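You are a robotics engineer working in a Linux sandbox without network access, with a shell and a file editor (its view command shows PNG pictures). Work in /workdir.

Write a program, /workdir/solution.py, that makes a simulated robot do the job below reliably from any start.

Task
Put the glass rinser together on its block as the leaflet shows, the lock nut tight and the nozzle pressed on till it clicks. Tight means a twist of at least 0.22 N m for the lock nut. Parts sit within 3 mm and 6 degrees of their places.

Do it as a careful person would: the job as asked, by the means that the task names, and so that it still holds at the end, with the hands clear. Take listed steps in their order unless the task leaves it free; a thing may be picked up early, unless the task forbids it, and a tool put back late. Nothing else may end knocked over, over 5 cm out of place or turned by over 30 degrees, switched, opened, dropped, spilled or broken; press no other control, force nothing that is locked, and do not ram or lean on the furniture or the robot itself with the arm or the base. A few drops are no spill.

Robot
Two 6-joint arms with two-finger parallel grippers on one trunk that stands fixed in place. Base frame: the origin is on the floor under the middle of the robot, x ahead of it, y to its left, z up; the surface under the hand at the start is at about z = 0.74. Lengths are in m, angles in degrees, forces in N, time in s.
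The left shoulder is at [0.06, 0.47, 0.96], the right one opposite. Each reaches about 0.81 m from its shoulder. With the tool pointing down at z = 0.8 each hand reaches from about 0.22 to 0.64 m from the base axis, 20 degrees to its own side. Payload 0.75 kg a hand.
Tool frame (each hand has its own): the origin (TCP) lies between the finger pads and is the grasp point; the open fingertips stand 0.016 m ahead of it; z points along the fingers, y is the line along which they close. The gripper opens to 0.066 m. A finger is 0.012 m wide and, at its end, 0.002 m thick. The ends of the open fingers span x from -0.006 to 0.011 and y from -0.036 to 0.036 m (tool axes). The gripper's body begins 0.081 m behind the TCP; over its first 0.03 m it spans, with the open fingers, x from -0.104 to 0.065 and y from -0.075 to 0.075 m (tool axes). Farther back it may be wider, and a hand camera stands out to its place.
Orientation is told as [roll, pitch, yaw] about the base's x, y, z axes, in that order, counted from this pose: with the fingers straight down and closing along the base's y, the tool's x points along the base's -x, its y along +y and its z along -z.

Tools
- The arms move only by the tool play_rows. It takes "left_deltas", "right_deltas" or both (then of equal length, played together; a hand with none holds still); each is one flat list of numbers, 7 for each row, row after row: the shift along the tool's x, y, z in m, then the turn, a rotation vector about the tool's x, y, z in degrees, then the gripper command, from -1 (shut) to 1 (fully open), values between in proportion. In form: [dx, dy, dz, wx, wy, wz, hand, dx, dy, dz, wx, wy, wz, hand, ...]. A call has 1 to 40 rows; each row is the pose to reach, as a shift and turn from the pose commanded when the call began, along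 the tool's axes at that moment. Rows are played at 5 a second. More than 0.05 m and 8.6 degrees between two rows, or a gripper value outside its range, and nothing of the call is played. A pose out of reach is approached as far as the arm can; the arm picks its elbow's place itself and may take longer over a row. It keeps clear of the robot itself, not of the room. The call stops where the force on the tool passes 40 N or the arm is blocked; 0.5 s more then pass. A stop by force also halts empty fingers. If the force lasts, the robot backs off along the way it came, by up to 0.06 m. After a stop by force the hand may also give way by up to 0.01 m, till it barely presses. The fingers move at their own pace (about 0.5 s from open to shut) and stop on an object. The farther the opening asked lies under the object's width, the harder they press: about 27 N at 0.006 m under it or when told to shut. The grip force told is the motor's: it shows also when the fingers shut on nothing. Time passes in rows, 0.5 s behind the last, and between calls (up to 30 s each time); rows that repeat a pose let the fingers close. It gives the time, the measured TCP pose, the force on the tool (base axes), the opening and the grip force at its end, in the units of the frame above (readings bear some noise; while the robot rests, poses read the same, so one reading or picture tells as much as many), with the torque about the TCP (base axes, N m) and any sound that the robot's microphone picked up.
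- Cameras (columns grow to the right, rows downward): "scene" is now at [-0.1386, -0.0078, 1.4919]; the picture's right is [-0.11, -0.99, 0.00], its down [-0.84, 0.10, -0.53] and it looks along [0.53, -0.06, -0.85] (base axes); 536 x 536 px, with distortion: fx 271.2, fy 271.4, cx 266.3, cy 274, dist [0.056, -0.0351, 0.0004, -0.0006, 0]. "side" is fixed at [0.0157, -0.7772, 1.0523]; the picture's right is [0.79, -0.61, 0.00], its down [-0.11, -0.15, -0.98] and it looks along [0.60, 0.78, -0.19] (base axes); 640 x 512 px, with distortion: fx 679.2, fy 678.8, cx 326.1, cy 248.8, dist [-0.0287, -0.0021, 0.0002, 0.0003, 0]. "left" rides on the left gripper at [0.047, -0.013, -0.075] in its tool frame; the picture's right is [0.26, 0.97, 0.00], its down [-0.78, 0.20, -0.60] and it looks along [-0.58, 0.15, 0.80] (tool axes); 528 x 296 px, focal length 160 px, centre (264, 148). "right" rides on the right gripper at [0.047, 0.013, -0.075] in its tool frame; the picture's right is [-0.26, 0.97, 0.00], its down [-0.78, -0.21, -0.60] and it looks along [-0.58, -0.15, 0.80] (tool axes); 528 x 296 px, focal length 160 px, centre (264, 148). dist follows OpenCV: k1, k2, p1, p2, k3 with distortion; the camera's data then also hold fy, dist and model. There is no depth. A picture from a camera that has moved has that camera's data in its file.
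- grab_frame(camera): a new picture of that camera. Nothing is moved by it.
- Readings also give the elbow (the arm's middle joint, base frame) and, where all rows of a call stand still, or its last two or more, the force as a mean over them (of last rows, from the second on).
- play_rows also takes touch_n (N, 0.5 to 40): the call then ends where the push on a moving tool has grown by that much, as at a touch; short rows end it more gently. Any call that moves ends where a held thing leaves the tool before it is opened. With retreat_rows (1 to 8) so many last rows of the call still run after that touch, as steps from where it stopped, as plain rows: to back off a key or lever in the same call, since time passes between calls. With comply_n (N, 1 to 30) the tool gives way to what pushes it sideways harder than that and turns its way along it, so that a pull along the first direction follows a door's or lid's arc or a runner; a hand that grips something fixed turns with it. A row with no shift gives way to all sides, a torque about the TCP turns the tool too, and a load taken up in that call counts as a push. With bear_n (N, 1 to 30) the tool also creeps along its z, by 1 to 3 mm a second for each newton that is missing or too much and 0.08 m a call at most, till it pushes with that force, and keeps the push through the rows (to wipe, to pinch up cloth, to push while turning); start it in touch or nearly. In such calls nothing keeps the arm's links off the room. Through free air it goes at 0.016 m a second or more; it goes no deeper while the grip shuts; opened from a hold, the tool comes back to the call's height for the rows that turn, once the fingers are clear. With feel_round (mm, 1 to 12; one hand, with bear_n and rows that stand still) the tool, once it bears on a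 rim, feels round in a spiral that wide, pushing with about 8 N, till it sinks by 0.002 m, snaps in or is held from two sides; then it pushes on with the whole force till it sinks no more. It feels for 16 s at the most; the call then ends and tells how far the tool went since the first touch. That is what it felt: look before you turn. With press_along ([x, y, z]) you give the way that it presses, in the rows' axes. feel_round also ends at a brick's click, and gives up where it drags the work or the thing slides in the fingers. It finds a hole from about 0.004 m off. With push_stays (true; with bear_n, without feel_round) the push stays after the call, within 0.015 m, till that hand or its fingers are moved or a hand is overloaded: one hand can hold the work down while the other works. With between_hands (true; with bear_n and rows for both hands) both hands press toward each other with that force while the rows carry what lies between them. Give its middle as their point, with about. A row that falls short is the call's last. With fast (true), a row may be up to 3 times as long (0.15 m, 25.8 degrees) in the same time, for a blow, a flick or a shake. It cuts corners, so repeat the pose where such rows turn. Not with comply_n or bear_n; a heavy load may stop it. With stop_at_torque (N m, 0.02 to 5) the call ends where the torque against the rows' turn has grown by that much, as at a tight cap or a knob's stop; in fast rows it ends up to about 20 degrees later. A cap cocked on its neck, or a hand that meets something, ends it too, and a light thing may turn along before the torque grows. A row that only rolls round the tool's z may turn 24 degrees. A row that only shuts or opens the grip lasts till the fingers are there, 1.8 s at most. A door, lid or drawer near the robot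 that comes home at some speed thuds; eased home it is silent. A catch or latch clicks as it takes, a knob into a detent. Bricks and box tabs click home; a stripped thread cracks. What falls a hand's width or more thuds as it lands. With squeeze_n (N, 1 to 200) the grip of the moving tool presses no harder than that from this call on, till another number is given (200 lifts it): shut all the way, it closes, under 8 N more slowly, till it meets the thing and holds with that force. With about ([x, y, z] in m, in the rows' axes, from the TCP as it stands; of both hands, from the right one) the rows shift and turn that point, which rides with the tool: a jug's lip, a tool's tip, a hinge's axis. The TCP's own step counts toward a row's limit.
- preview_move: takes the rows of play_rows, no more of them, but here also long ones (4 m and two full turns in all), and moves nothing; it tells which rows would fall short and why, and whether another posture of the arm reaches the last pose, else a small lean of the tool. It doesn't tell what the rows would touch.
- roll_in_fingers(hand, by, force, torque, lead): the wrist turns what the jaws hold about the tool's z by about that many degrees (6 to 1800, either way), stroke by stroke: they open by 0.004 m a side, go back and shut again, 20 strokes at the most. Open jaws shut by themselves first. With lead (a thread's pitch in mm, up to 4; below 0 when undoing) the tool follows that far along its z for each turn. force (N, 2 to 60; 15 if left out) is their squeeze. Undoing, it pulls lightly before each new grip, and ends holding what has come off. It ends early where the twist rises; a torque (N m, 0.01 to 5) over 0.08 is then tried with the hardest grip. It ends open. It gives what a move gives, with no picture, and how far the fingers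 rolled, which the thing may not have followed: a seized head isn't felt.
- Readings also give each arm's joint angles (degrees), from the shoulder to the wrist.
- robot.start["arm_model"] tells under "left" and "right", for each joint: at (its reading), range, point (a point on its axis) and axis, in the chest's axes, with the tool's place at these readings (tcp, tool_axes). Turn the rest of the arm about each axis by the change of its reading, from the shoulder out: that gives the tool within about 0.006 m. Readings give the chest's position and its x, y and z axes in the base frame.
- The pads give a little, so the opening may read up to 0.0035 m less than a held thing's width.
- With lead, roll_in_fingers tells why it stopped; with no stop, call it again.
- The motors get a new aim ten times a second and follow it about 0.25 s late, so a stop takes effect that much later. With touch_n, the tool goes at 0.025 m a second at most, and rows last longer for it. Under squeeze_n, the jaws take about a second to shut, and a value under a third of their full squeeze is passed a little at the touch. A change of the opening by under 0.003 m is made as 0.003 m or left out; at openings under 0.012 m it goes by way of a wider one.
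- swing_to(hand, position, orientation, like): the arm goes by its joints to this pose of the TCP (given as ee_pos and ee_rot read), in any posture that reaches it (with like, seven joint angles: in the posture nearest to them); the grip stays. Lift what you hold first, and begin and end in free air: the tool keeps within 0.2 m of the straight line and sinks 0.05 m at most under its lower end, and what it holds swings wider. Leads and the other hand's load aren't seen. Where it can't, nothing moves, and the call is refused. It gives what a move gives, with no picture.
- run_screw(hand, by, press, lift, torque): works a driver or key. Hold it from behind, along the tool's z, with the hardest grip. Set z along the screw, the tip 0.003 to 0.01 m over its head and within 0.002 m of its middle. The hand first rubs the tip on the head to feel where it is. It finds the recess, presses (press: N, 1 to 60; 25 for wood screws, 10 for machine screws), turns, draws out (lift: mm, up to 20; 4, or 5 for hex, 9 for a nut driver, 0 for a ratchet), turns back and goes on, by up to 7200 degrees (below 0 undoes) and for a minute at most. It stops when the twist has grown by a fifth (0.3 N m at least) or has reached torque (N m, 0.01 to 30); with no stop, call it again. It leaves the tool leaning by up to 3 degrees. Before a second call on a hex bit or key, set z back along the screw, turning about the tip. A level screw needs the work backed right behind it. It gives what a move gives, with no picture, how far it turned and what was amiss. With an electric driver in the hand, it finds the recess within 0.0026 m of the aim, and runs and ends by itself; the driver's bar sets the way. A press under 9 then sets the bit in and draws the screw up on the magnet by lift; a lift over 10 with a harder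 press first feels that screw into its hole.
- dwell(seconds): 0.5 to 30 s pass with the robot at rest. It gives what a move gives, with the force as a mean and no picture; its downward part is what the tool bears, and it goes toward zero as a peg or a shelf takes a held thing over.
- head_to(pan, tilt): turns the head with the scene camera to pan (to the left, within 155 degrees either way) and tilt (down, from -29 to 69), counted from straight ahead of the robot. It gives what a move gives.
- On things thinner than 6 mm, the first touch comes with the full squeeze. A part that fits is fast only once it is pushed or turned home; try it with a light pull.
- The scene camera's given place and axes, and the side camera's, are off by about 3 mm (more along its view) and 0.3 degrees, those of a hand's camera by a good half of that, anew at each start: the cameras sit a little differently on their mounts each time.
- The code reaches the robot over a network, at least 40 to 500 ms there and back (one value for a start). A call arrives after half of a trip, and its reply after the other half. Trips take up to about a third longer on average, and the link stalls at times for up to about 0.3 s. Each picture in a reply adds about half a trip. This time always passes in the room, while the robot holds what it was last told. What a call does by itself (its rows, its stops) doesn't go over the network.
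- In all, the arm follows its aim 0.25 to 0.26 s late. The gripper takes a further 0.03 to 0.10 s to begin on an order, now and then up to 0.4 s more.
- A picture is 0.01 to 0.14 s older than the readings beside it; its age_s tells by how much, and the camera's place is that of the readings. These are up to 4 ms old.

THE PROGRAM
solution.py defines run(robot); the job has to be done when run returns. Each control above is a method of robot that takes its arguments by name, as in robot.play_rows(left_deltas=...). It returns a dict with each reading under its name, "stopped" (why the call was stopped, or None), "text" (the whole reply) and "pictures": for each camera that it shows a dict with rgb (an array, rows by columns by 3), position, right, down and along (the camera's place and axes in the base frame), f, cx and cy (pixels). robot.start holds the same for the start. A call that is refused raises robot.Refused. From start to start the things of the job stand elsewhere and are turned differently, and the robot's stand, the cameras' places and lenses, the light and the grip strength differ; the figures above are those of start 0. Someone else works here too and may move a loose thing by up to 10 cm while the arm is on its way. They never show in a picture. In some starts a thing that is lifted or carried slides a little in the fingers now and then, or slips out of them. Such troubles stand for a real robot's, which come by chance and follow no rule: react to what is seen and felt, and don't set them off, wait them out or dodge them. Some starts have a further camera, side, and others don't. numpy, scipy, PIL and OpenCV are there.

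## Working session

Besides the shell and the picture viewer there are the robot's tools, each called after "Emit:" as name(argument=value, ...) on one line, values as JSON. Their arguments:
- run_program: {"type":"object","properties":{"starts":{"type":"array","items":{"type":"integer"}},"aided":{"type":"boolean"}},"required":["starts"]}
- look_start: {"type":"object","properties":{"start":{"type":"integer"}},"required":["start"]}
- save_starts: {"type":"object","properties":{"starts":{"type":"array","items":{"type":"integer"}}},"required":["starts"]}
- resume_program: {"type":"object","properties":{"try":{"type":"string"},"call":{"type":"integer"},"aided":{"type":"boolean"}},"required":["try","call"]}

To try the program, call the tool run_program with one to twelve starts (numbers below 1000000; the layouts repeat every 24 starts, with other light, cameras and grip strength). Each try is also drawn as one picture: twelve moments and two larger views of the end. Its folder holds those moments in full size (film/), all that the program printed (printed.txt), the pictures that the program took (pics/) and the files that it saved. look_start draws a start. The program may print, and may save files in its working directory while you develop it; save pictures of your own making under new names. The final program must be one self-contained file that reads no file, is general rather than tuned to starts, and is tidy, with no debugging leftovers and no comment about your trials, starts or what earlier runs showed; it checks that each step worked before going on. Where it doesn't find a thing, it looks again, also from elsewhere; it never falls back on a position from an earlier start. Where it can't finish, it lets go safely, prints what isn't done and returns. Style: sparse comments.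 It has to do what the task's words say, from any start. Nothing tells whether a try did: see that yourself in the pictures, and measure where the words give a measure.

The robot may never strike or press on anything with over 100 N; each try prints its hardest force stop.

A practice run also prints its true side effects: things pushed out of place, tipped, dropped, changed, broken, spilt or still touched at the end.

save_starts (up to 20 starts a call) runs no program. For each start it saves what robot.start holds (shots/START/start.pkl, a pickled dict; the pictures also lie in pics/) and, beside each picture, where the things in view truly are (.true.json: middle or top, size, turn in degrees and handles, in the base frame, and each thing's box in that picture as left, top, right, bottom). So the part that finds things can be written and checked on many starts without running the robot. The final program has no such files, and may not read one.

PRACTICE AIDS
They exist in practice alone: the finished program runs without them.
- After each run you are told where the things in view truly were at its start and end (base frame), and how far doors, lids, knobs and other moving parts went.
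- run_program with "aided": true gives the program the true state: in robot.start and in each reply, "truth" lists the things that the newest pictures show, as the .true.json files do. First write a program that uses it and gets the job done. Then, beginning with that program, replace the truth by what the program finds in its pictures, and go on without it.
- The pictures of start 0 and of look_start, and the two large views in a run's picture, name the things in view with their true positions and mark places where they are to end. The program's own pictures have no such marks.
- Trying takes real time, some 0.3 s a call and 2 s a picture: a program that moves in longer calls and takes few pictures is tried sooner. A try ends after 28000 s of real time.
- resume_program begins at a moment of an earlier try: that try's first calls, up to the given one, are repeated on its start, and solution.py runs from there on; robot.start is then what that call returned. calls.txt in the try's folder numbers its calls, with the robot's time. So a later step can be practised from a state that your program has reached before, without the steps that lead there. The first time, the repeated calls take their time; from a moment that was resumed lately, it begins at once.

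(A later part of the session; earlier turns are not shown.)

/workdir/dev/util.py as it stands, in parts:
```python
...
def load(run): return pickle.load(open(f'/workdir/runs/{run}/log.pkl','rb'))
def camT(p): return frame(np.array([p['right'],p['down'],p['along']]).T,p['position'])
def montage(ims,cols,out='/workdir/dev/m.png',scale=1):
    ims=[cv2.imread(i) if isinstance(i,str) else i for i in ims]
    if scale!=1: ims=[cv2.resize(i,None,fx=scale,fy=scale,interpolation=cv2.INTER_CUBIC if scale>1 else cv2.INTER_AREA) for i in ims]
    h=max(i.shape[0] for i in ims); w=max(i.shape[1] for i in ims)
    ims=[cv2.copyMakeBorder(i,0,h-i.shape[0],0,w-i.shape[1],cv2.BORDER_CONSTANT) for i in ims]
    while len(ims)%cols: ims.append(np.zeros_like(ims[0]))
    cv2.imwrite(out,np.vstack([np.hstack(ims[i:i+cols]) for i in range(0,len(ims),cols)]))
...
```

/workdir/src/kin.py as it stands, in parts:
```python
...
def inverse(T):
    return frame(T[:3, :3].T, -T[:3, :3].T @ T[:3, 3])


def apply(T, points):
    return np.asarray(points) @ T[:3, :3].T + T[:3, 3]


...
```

Emit:
run_program(starts=[1,5,10,14,7,20,6,4], aided=true)

```text
start 1: the program ran to its end; ended at 141 s after 108 calls; force stops 0; side effects: none; picture: runs/007_start1/film.png
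truly, at the start (base frame, m): holding block middle [0.511, 0.049, 0.76], turned -92.0 degrees; valve body middle [0.477, 0.183, 0.769], turned -56.0 degrees; valve ball middle [0.582, 0.268, 0.75], turned -23.0 degrees; valve spring middle [0.558, 0.424, 0.749], turned 87.0 degrees; plunger middle [0.423, 0.304, 0.771], turned 132.0 degrees; rubber seal middle [0.538, 0.257, 0.755], turned -90.0 degrees; drip dish middle [0.594, -0.199, 0.754], turned -88.0 degrees; fibre washer middle [0.538, 0.179, 0.754], turned -90.0 degrees; rubber boot middle [0.396, 0.396, 0.748], turned 135.0 degrees; press star middle [0.47, -0.113, 0.76], turned -88.0 degrees; lock nut middle [0.579, 0.339, 0.75], turned -144.0 degrees; spray nozzle middle [0.465, -0.225, 0.756], turned -88.0 degrees; parts tray middle [0.538, -0.162, 0.751], turned -88.0 degrees; parts tray middle [0.538, 0.255, 0.748], turned -90.0 degrees
truly, at the end (base frame, m): holding block middle [0.511, 0.049, 0.76], turned -92.0 degrees; valve body middle [0.477, 0.183, 0.769], turned -56.0 degrees; valve ball middle [0.582, 0.268, 0.75], turned -23.0 degrees; valve spring middle [0.558, 0.424, 0.749], turned 87.0 degrees; plunger middle [0.423, 0.304, 0.771], turned 132.0 degrees; rubber seal middle [0.538, 0.257, 0.755], turned -90.0 degrees; drip dish middle [0.594, -0.199, 0.754], turned -88.0 degrees; fibre washer middle [0.538, 0.179, 0.754], turned -90.0 degrees; rubber boot middle [0.396, 0.396, 0.748], turned 135.0 degrees; press star middle [0.47, -0.113, 0.76], turned -88.0 degrees; lock nut middle [0.579, 0.339, 0.75], turned -144.0 degrees; spray nozzle middle [0.465, -0.225, 0.756], turned -88.0 degrees; glass rinser leaflet middle [0.82, 0.051, 0.873], turned -93.0 degrees; parts tray middle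 [0.538, -0.162, 0.751], turned -88.0 degrees; parts tray middle [0.538, 0.255, 0.748], turned -90.0 degrees
wall 158

start 5: the program ran to its end; ended at 125 s after 108 calls; force stops 0; side effects: none; picture: runs/007_start5/film.png
truly, at the start (base frame, m): holding block middle [0.513, 0.04, 0.76], turned -90.0 degrees; valve body middle [0.488, 0.326, 0.769], turned 147.0 degrees; valve ball middle [0.478, 0.184, 0.75], turned 66.0 degrees; valve spring middle [0.664, 0.255, 0.753], turned 102.0 degrees; plunger middle [0.499, 0.428, 0.767], turned -4.0 degrees; rubber seal middle [0.538, 0.257, 0.755], turned -90.0 degrees; drip dish middle [0.593, -0.206, 0.754], turned -91.0 degrees; fibre washer middle [0.538, 0.179, 0.754], turned -90.0 degrees; rubber boot middle [0.556, 0.424, 0.748], turned -40.0 degrees; press star middle [0.474, -0.112, 0.76], turned -91.0 degrees; lock nut middle [0.63, 0.317, 0.75], turned 158.0 degrees; spray nozzle middle [0.462, -0.223, 0.756], turned -91.0 degrees; parts tray middle [0.539, -0.165, 0.751], turned -91.0 degrees; parts tray middle [0.538, 0.255, 0.748], turned -90.0 degrees
truly, at the end (base frame, m): holding block middle [0.513, 0.04, 0.76], turned -90.0 degrees; valve body middle [0.488, 0.326, 0.769], turned 147.0 degrees; valve ball middle [0.478, 0.184, 0.75], turned 66.0 degrees; valve spring middle [0.664, 0.255, 0.753], turned 102.0 degrees; plunger middle [0.499, 0.428, 0.767], turned -4.0 degrees; rubber seal middle [0.538, 0.257, 0.755], turned -90.0 degrees; drip dish middle [0.593, -0.206, 0.754], turned -91.0 degrees; fibre washer middle [0.538, 0.179, 0.754], turned -90.0 degrees; rubber boot middle [0.556, 0.424, 0.748], turned -40.0 degrees; press star middle [0.473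, -0.113, 0.76], turned -88.0 degrees; lock nut middle [0.598, 0.232, 0.75], turned 158.0 degrees; spray nozzle middle [0.462, -0.223, 0.756], turned -91.0 degrees; glass rinser leaflet middle [0.823, 0.083, 0.873], turned -92.0 degrees; parts tray middle [0.539, -0.165, 0.751], turned -91.0 degrees; parts tray middle [0.538, 0.255, 0.748], turned -90.0 degrees
wall 147

start 10: the program ran to its end; ended at 117 s after 108 calls; force stops 0; side effects: none; picture: runs/007_start10/film.png
truly, at the start (base frame, m): holding block middle [0.489, 0.084, 0.76], turned -92.0 degrees; valve body middle [0.431, 0.257, 0.769], turned -171.0 degrees; valve ball middle [0.413, 0.333, 0.75], turned -90.0 degrees; valve spring middle [0.479, 0.352, 0.753], turned -136.0 degrees; plunger middle [0.466, 0.438, 0.767], turned -138.0 degrees; rubber seal middle [0.538, 0.307, 0.755], turned -90.0 degrees; drip dish middle [0.593, -0.165, 0.754], turned -90.0 degrees; fibre washer middle [0.538, 0.229, 0.754], turned -90.0 degrees; rubber boot middle [0.606, 0.311, 0.752], turned -24.0 degrees; press star middle [0.472, -0.073, 0.76], turned -90.0 degrees; lock nut middle [0.568, 0.406, 0.75], turned 163.0 degrees; spray nozzle middle [0.463, -0.185, 0.756], turned -90.0 degrees; parts tray middle [0.538, -0.125, 0.751], turned -90.0 degrees; parts tray middle [0.538, 0.305, 0.748], turned -90.0 degrees
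truly, at the end (base frame, m): holding block middle [0.489, 0.084, 0.76], turned -92.0 degrees; valve body middle [0.431, 0.257, 0.769], turned -171.0 degrees; valve ball middle [0.413, 0.333, 0.75], turned -90.0 degrees; valve spring middle [0.479, 0.352, 0.753], turned -136.0 degrees; plunger middle [0.466, 0.438, 0.767], turned -138.0 degrees; rubber seal middle [0.538, 0.307, 0.755], turned -90.0 degrees; drip dish middle [0.593, -0.165, 0.754], turned -90.0 degrees; fibre washer middle [0.538, 0.229, 0.754], turned -90.0 degrees; rubber boot middle [0.606, 0.311, 0.752], turned -24.0 degrees; press star middle [0.472, -0.074, 0.76], turned -89.0 degrees; lock nut middle [0.59, 0.355, 0.75], turned 160.0 degrees; spray nozzle middle [0.463, -0.185, 0.756], turned -90.0 degrees; glass rinser leaflet middle [0.808, 0.038, 0.873], turned -85.0 degrees; parts tray middle [0.538, -0.125, 0.751], turned -90.0 degrees; parts tray middle [0.538, 0.305, 0.748], turned -90.0 degrees
wall 140

start 14: the program ran to its end; ended at 122 s after 108 calls; force stops 0; side effects: none; picture: runs/007_start14/film.png
truly, at the start (base frame, m): holding block middle [0.498, 0.085, 0.76], turned -93.0 degrees; valve body middle [0.452, 0.253, 0.769], turned -61.0 degrees; valve ball middle [0.586, 0.354, 0.75], turned -179.0 degrees; valve spring middle [0.62, 0.327, 0.753], turned -69.0 degrees; plunger middle [0.648, 0.457, 0.747], turned 178.0 degrees; rubber seal middle [0.538, 0.307, 0.755], turned -90.0 degrees; drip dish middle [0.585, -0.163, 0.754], turned -89.0 degrees; fibre washer middle [0.538, 0.229, 0.754], turned -90.0 degrees; rubber boot middle [0.503, 0.378, 0.752], turned 155.0 degrees; press star middle [0.462, -0.074, 0.76], turned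 -89.0 degrees; lock nut middle [0.639, 0.28, 0.75], turned 101.0 degrees; spray nozzle middle [0.456, -0.186, 0.756], turned -89.0 degrees; parts tray middle [0.529, -0.124, 0.751], turned -89.0 degrees
truly, at the end (base frame, m): holding block middle [0.498, 0.085, 0.76], turned -93.0 degrees; valve body middle [0.452, 0.253, 0.769], turned -61.0 degrees; valve ball middle [0.586, 0.354, 0.75], turned -179.0 degrees; valve spring middle [0.62, 0.327, 0.753], turned -69.0 degrees; plunger middle [0.648, 0.457, 0.747], turned 178.0 degrees; rubber seal middle [0.538, 0.307, 0.755], turned -90.0 degrees; drip dish middle [0.585, -0.163, 0.754], turned -89.0 degrees; fibre washer middle [0.538, 0.229, 0.754], turned -90.0 degrees; rubber boot middle [0.503, 0.378, 0.752], turned 155.0 degrees; press star middle [0.462, -0.075, 0.76], turned -73.0 degrees; lock nut middle [0.639, 0.28, 0.75], turned 101.0 degrees; spray nozzle middle [0.456, -0.186, 0.756], turned -89.0 degrees; glass rinser leaflet middle [0.809, 0.139, 0.873], turned -97.0 degrees; parts tray middle [0.529, -0.124, 0.751], turned -89.0 degrees; parts tray middle [0.538, 0.305, 0.748], turned -90.0 degrees
wall 140

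start 7: the program ran to its end; ended at 134 s after 108 calls; force stops 0; side effects: none; picture: runs/007_start7/film.png
truly, at the start (base frame, m): holding block middle [0.487, -0.058, 0.76], turned -83.0 degrees; valve body middle [0.423, 0.098, 0.769], turned -154.0 degrees; valve ball middle [0.62, 0.266, 0.75], turned 92.0 degrees; valve spring middle [0.458, 0.299, 0.746], turned 175.0 degrees; plunger middle [0.417, 0.243, 0.771], turned -34.0 degrees; rubber seal middle [0.538, 0.157, 0.755], turned -90.0 degrees; drip dish middle [0.598, -0.307, 0.754], turned -89.0 degrees; fibre washer middle [0.538, 0.079, 0.754], turned -90.0 degrees; rubber boot middle [0.537, 0.317, 0.748], turned 24.0 degrees; press star middle [0.475, -0.218, 0.76], turned -89.0 degrees; lock nut middle [0.449, 0.182, 0.75], turned -9.0 degrees; spray nozzle middle [0.468, -0.33, 0.756], turned -89.0 degrees; parts tray middle [0.538, 0.155, 0.748], turned -90.0 degrees; parts tray middle [0.542, -0.268, 0.751], turned -89.0 degrees
truly, at the end (base frame, m): holding block middle [0.487, -0.058, 0.76], turned -83.0 degrees; valve body middle [0.423, 0.098, 0.769], turned -154.0 degrees; valve ball middle [0.62, 0.266, 0.75], turned 92.0 degrees; valve spring middle [0.458, 0.299, 0.746], turned 175.0 degrees; plunger middle [0.417, 0.243, 0.771], turned -34.0 degrees; rubber seal middle [0.538, 0.157, 0.755], turned -90.0 degrees; drip dish middle [0.598, -0.307, 0.754], turned -89.0 degrees; fibre washer middle [0.538, 0.079, 0.754], turned -90.0 degrees; rubber boot middle [0.537, 0.317, 0.748], turned 24.0 degrees; press star middle [0.475, -0.218, 0.76], turned -89.0 degrees; lock nut middle [0.449, 0.182, 0.75], turned -9.0 degrees; spray nozzle middle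 [0.468, -0.33, 0.756], turned -89.0 degrees; glass rinser leaflet middle [0.817, -0.11, 0.873], turned -95.0 degrees; parts tray middle [0.542, -0.268, 0.751], turned -89.0 degrees; parts tray middle [0.538, 0.155, 0.748], turned -90.0 degrees
wall 149

start 20: the program ran to its end; ended at 148 s after 108 calls; force stops 0; side effects: none; picture: runs/007_start20/film.png
truly, at the start (base frame, m): holding block middle [0.543, -0.016, 0.76], turned 169.0 degrees; valve body middle [0.458, 0.135, 0.769], turned -90.0 degrees; valve ball middle [0.458, 0.329, 0.758], turned -11.0 degrees; valve spring middle [0.421, 0.194, 0.753], turned -111.0 degrees; plunger middle [0.426, 0.274, 0.771], turned -5.0 degrees; rubber seal middle [0.538, 0.207, 0.755], turned -90.0 degrees; drip dish middle [0.593, -0.265, 0.754], turned -90.0 degrees; fibre washer middle [0.538, 0.129, 0.754], turned -90.0 degrees; rubber boot middle [0.623, 0.192, 0.752], turned -143.0 degrees; press star middle [0.472, -0.173, 0.76], turned -90.0 degrees; lock nut middle [0.611, 0.308, 0.75], turned 95.0 degrees; spray nozzle middle [0.463, -0.285, 0.756], turned -90.0 degrees; parts tray middle [0.538, -0.225, 0.751], turned -90.0 degrees; parts tray middle [0.538, 0.205, 0.748], turned -90.0 degrees
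truly, at the end (base frame, m): holding block middle [0.543, -0.016, 0.76], turned 169.0 degrees; valve body middle [0.458, 0.135, 0.769], turned -90.0 degrees; valve ball middle [0.458, 0.329, 0.758], turned -11.0 degrees; valve spring middle [0.421, 0.194, 0.753], turned -111.0 degrees; plunger middle [0.426, 0.274, 0.771], turned -5.0 degrees; rubber seal middle [0.538, 0.207, 0.755], turned -90.0 degrees; drip dish middle [0.593, -0.265, 0.754], turned -90.0 degrees; fibre washer middle [0.538, 0.129, 0.754], turned -90.0 degrees; rubber boot middle [0.623, 0.192, 0.752], turned -143.0 degrees; press star middle [0.472, -0.173, 0.76], turned -90.0 degrees; lock nut middle [0.611, 0.308, 0.75], turned 95.0 degrees; spray nozzle middle [0.463, -0.285, 0.756], turned -90.0 degrees; glass rinser leaflet middle [0.792, -0.022, 0.873], turned -89.0 degrees; parts tray middle [0.538, -0.225, 0.751], turned -90.0 degrees; parts tray middle [0.538, 0.205, 0.748], turned -90.0 degrees
wall 159

start 6: the program ran to its end; ended at 137 s after 108 calls; force stops 0; side effects: none; picture: runs/007_start6/film.png
truly, at the start (base frame, m): holding block middle [0.492, 0.081, 0.76], turned -92.0 degrees; valve body middle [0.458, 0.235, 0.769], turned -90.0 degrees; valve ball middle [0.645, 0.462, 0.746], turned 81.0 degrees; valve spring middle [0.647, 0.293, 0.753], turned 119.0 degrees; plunger middle [0.419, 0.438, 0.767], turned 61.0 degrees; rubber seal middle [0.538, 0.307, 0.755], turned -90.0 degrees; drip dish middle [0.593, -0.165, 0.754], turned -90.0 degrees; fibre washer middle [0.538, 0.229, 0.754], turned -90.0 degrees; rubber boot middle [0.472, 0.462, 0.748], turned 42.0 degrees; press star middle [0.472, -0.073, 0.76], turned -90.0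 degrees; lock nut middle [0.619, 0.404, 0.75], turned 137.0 degrees; spray nozzle middle [0.463, -0.185, 0.756], turned -90.0 degrees; parts tray middle [0.538, -0.125, 0.751], turned -90.0 degrees; parts tray middle [0.538, 0.305, 0.748], turned -90.0 degrees
truly, at the end (base frame, m): holding block middle [0.492, 0.081, 0.76], turned -92.0 degrees; valve body middle [0.458, 0.235, 0.769], turned -90.0 degrees; valve ball middle [0.645, 0.462, 0.746], turned 81.0 degrees; valve spring middle [0.647, 0.293, 0.753], turned 119.0 degrees; plunger middle [0.419, 0.438, 0.767], turned 61.0 degrees; rubber seal middle [0.538, 0.307, 0.755], turned -90.0 degrees; drip dish middle [0.593, -0.165, 0.754], turned -90.0 degrees; fibre washer middle [0.538, 0.229, 0.754], turned -90.0 degrees; rubber boot middle [0.472, 0.462, 0.748], turned 42.0 degrees; press star middle [0.471, -0.074, 0.76], turned -89.0 degrees; lock nut middle [0.619, 0.404, 0.75], turned 137.0 degrees; spray nozzle middle [0.463, -0.185, 0.756], turned -90.0 degrees; glass rinser leaflet middle [0.785, 0.141, 0.873], turned -90.0 degrees; parts tray middle [0.538, -0.125, 0.751], turned -90.0 degrees; parts tray middle [0.538, 0.305, 0.748], turned -90.0 degrees
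wall 153

start 4: the program ran to its end; ended at 127 s after 108 calls; force stops 0; side effects: none; picture: runs/007_start4/film.png
truly, at the start (base frame, m): holding block middle [0.529, 0.097, 0.76], turned 100.0 degrees; valve body middle [0.439, 0.231, 0.769], turned -18.0 degrees; valve ball middle [0.417, 0.315, 0.75], turned 58.0 degrees; valve spring middle [0.498, 0.405, 0.753], turned -155.0 degrees; plunger middle [0.611, 0.34, 0.771], turned -175.0 degrees; rubber seal middle [0.538, 0.307, 0.755], turned -90.0 degrees; drip dish middle [0.593, -0.165, 0.754], turned -90.0 degrees; fibre washer middle [0.538, 0.229, 0.754], turned -90.0 degrees; rubber boot middle [0.472, 0.468, 0.748], turned -173.0 degrees; press star middle [0.472, -0.073, 0.76], turned -90.0 degrees; lock nut middle [0.608, 0.277, 0.75], turned 61.0 degrees; spray nozzle middle [0.463, -0.185, 0.756], turned -90.0 degrees; parts tray middle [0.538, -0.125, 0.751], turned -90.0 degrees; parts tray middle [0.538, 0.305, 0.748], turned -90.0 degrees
truly, at the end (base frame, m): holding block middle [0.529, 0.097, 0.76], turned 100.0 degrees; valve body middle [0.439, 0.231, 0.769], turned -18.0 degrees; valve ball middle [0.417, 0.315, 0.75], turned 58.0 degrees; valve spring middle [0.498, 0.405, 0.753], turned -155.0 degrees; plunger middle [0.611, 0.34, 0.771], turned -175.0 degrees; rubber seal middle [0.538, 0.307, 0.755], turned -90.0 degrees; drip dish middle [0.593, -0.165, 0.754], turned -90.0 degrees; fibre washer middle [0.538, 0.229, 0.754], turned -90.0 degrees; rubber boot middle [0.472, 0.468, 0.748], turned -173.0 degrees; press star middle [0.472, -0.074, 0.76], turned -74.0 degrees; lock nut middle [0.608, 0.277, 0.75], turned 61.0 degrees; spray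 nozzle middle [0.463, -0.185, 0.756], turned -90.0 degrees; parts tray middle [0.538, -0.125, 0.751], turned -90.0 degrees; glass rinser leaflet middle [0.81, 0.187, 0.873], turned -88.0 degrees; parts tray middle [0.538, 0.305, 0.748], turned -90.0 degrees
wall 141
```

```bash
cd /workdir/dev; cat >> util.py <<'E'
def shots(run):
    """list of dict(cam,file,pic,truth,note,read) for every grab_frame"""
    log=load(run); files=sorted(glob.glob(f'/workdir/runs/{run}/pics/*.png'),key=lambda f:int(os.path.basename(f).split('_')[0])); files=[f for f in files if not os.path.basename(f).startswith('000_')]
    out=[]; last=log[0][2]
    grabs=[i for i,e in enumerate(log) if e[0]=='grab_frame']
    files=files[len(files)-len(grabs):]
    for i,(n,k,r,note) in enumerate(log):
        if 'left_ee_pos' in r: last=r
        if n=='grab_frame':
            f=files[len(out)]; c=k['camera']; assert c in f
            out.append(dict(cam=c,file=f,pic=r['pictures'][c],truth={t['name']+('' if t['name']!='parts tray' else 'LR'[t['centre'][1]<0]):t for t in r.get('truth',[])},note=note,read=last,call=i))
    return out
def project(p,X,C=None):
    C=camT(p) if C is None else C
    x=apply(inverse(C),X); return x[...,:2]/x[...,2:]*p['f']+[p['cx'],p['cy']]
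def crop(im,c,r,size):
    M=np.array([[size/2/r,0,size/2-c[0]*size/2/r],[0,size/2/r,size/2-c[1]*size/2/r]])
    return cv2.warpAffine(im,M,(size,size),flags=cv2.INTER_CUBIC)
E
cat > a3.py <<'E'
from util import *
names=sys.argv[1].split(','); runs=sys.argv[2].split(','); ims=[]
for n in names:
  for run in runs:
    for s in shots('007_start'+run):
        if s['note'].get('tag')==n and n in s['truth'] and len(ims)<999:
            c=project(s['pic'],np.array(s['truth'][n]['centre']))
            ims.append(crop(cv2.imread(s['file']),c,float(sys.argv[3]),320)[::-1,::-1])
montage(ims,6)
E
python3 a3.py "valve body,valve spring,plunger,lock nut,rubber boot" 14,7 45
```

```text
(no output)
```

View /workdir/dev/m.png

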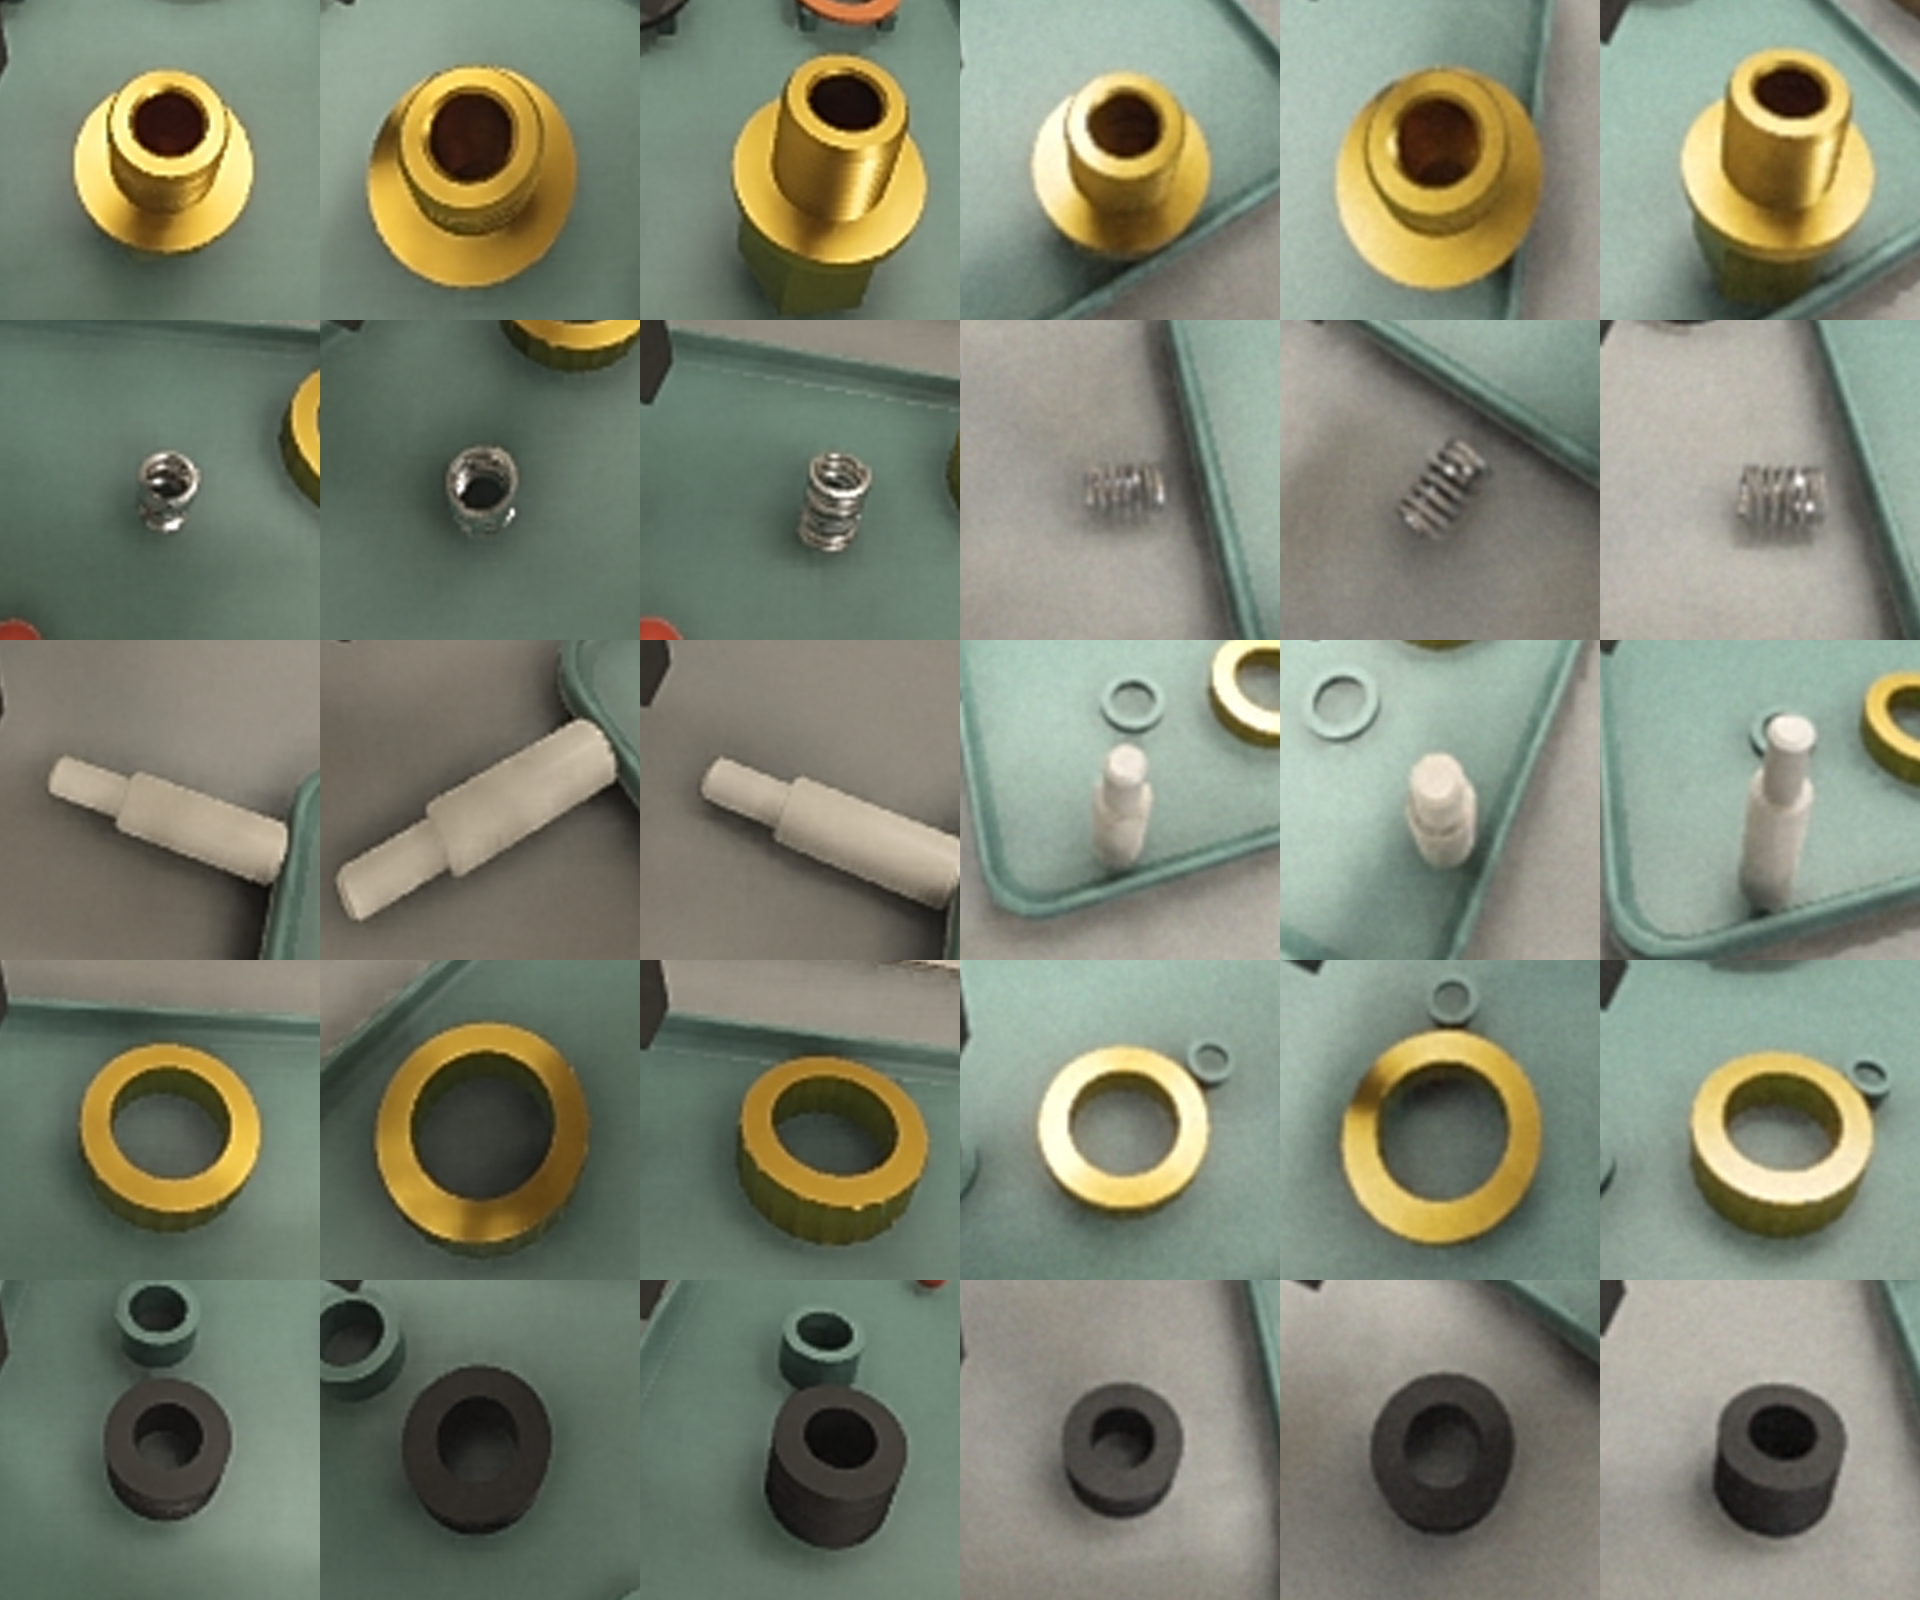

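```bash
cd /workdir/dev; python3 a3.py "rubber seal,fibre washer,spray nozzle,valve ball" 14,20 45; cp m.png m1.png; python3 a3.py "press star,drip dish,holding block" 14,7 105; cp m.png m2.png; python3 -c "
from util import *
montage([cv2.imread(s['file'])[::-1,::-1] for r in (14,7) for s in shots(f'007_start{r}')[-3:]],2,scale=1.8)"
```

```text
(no output)
```

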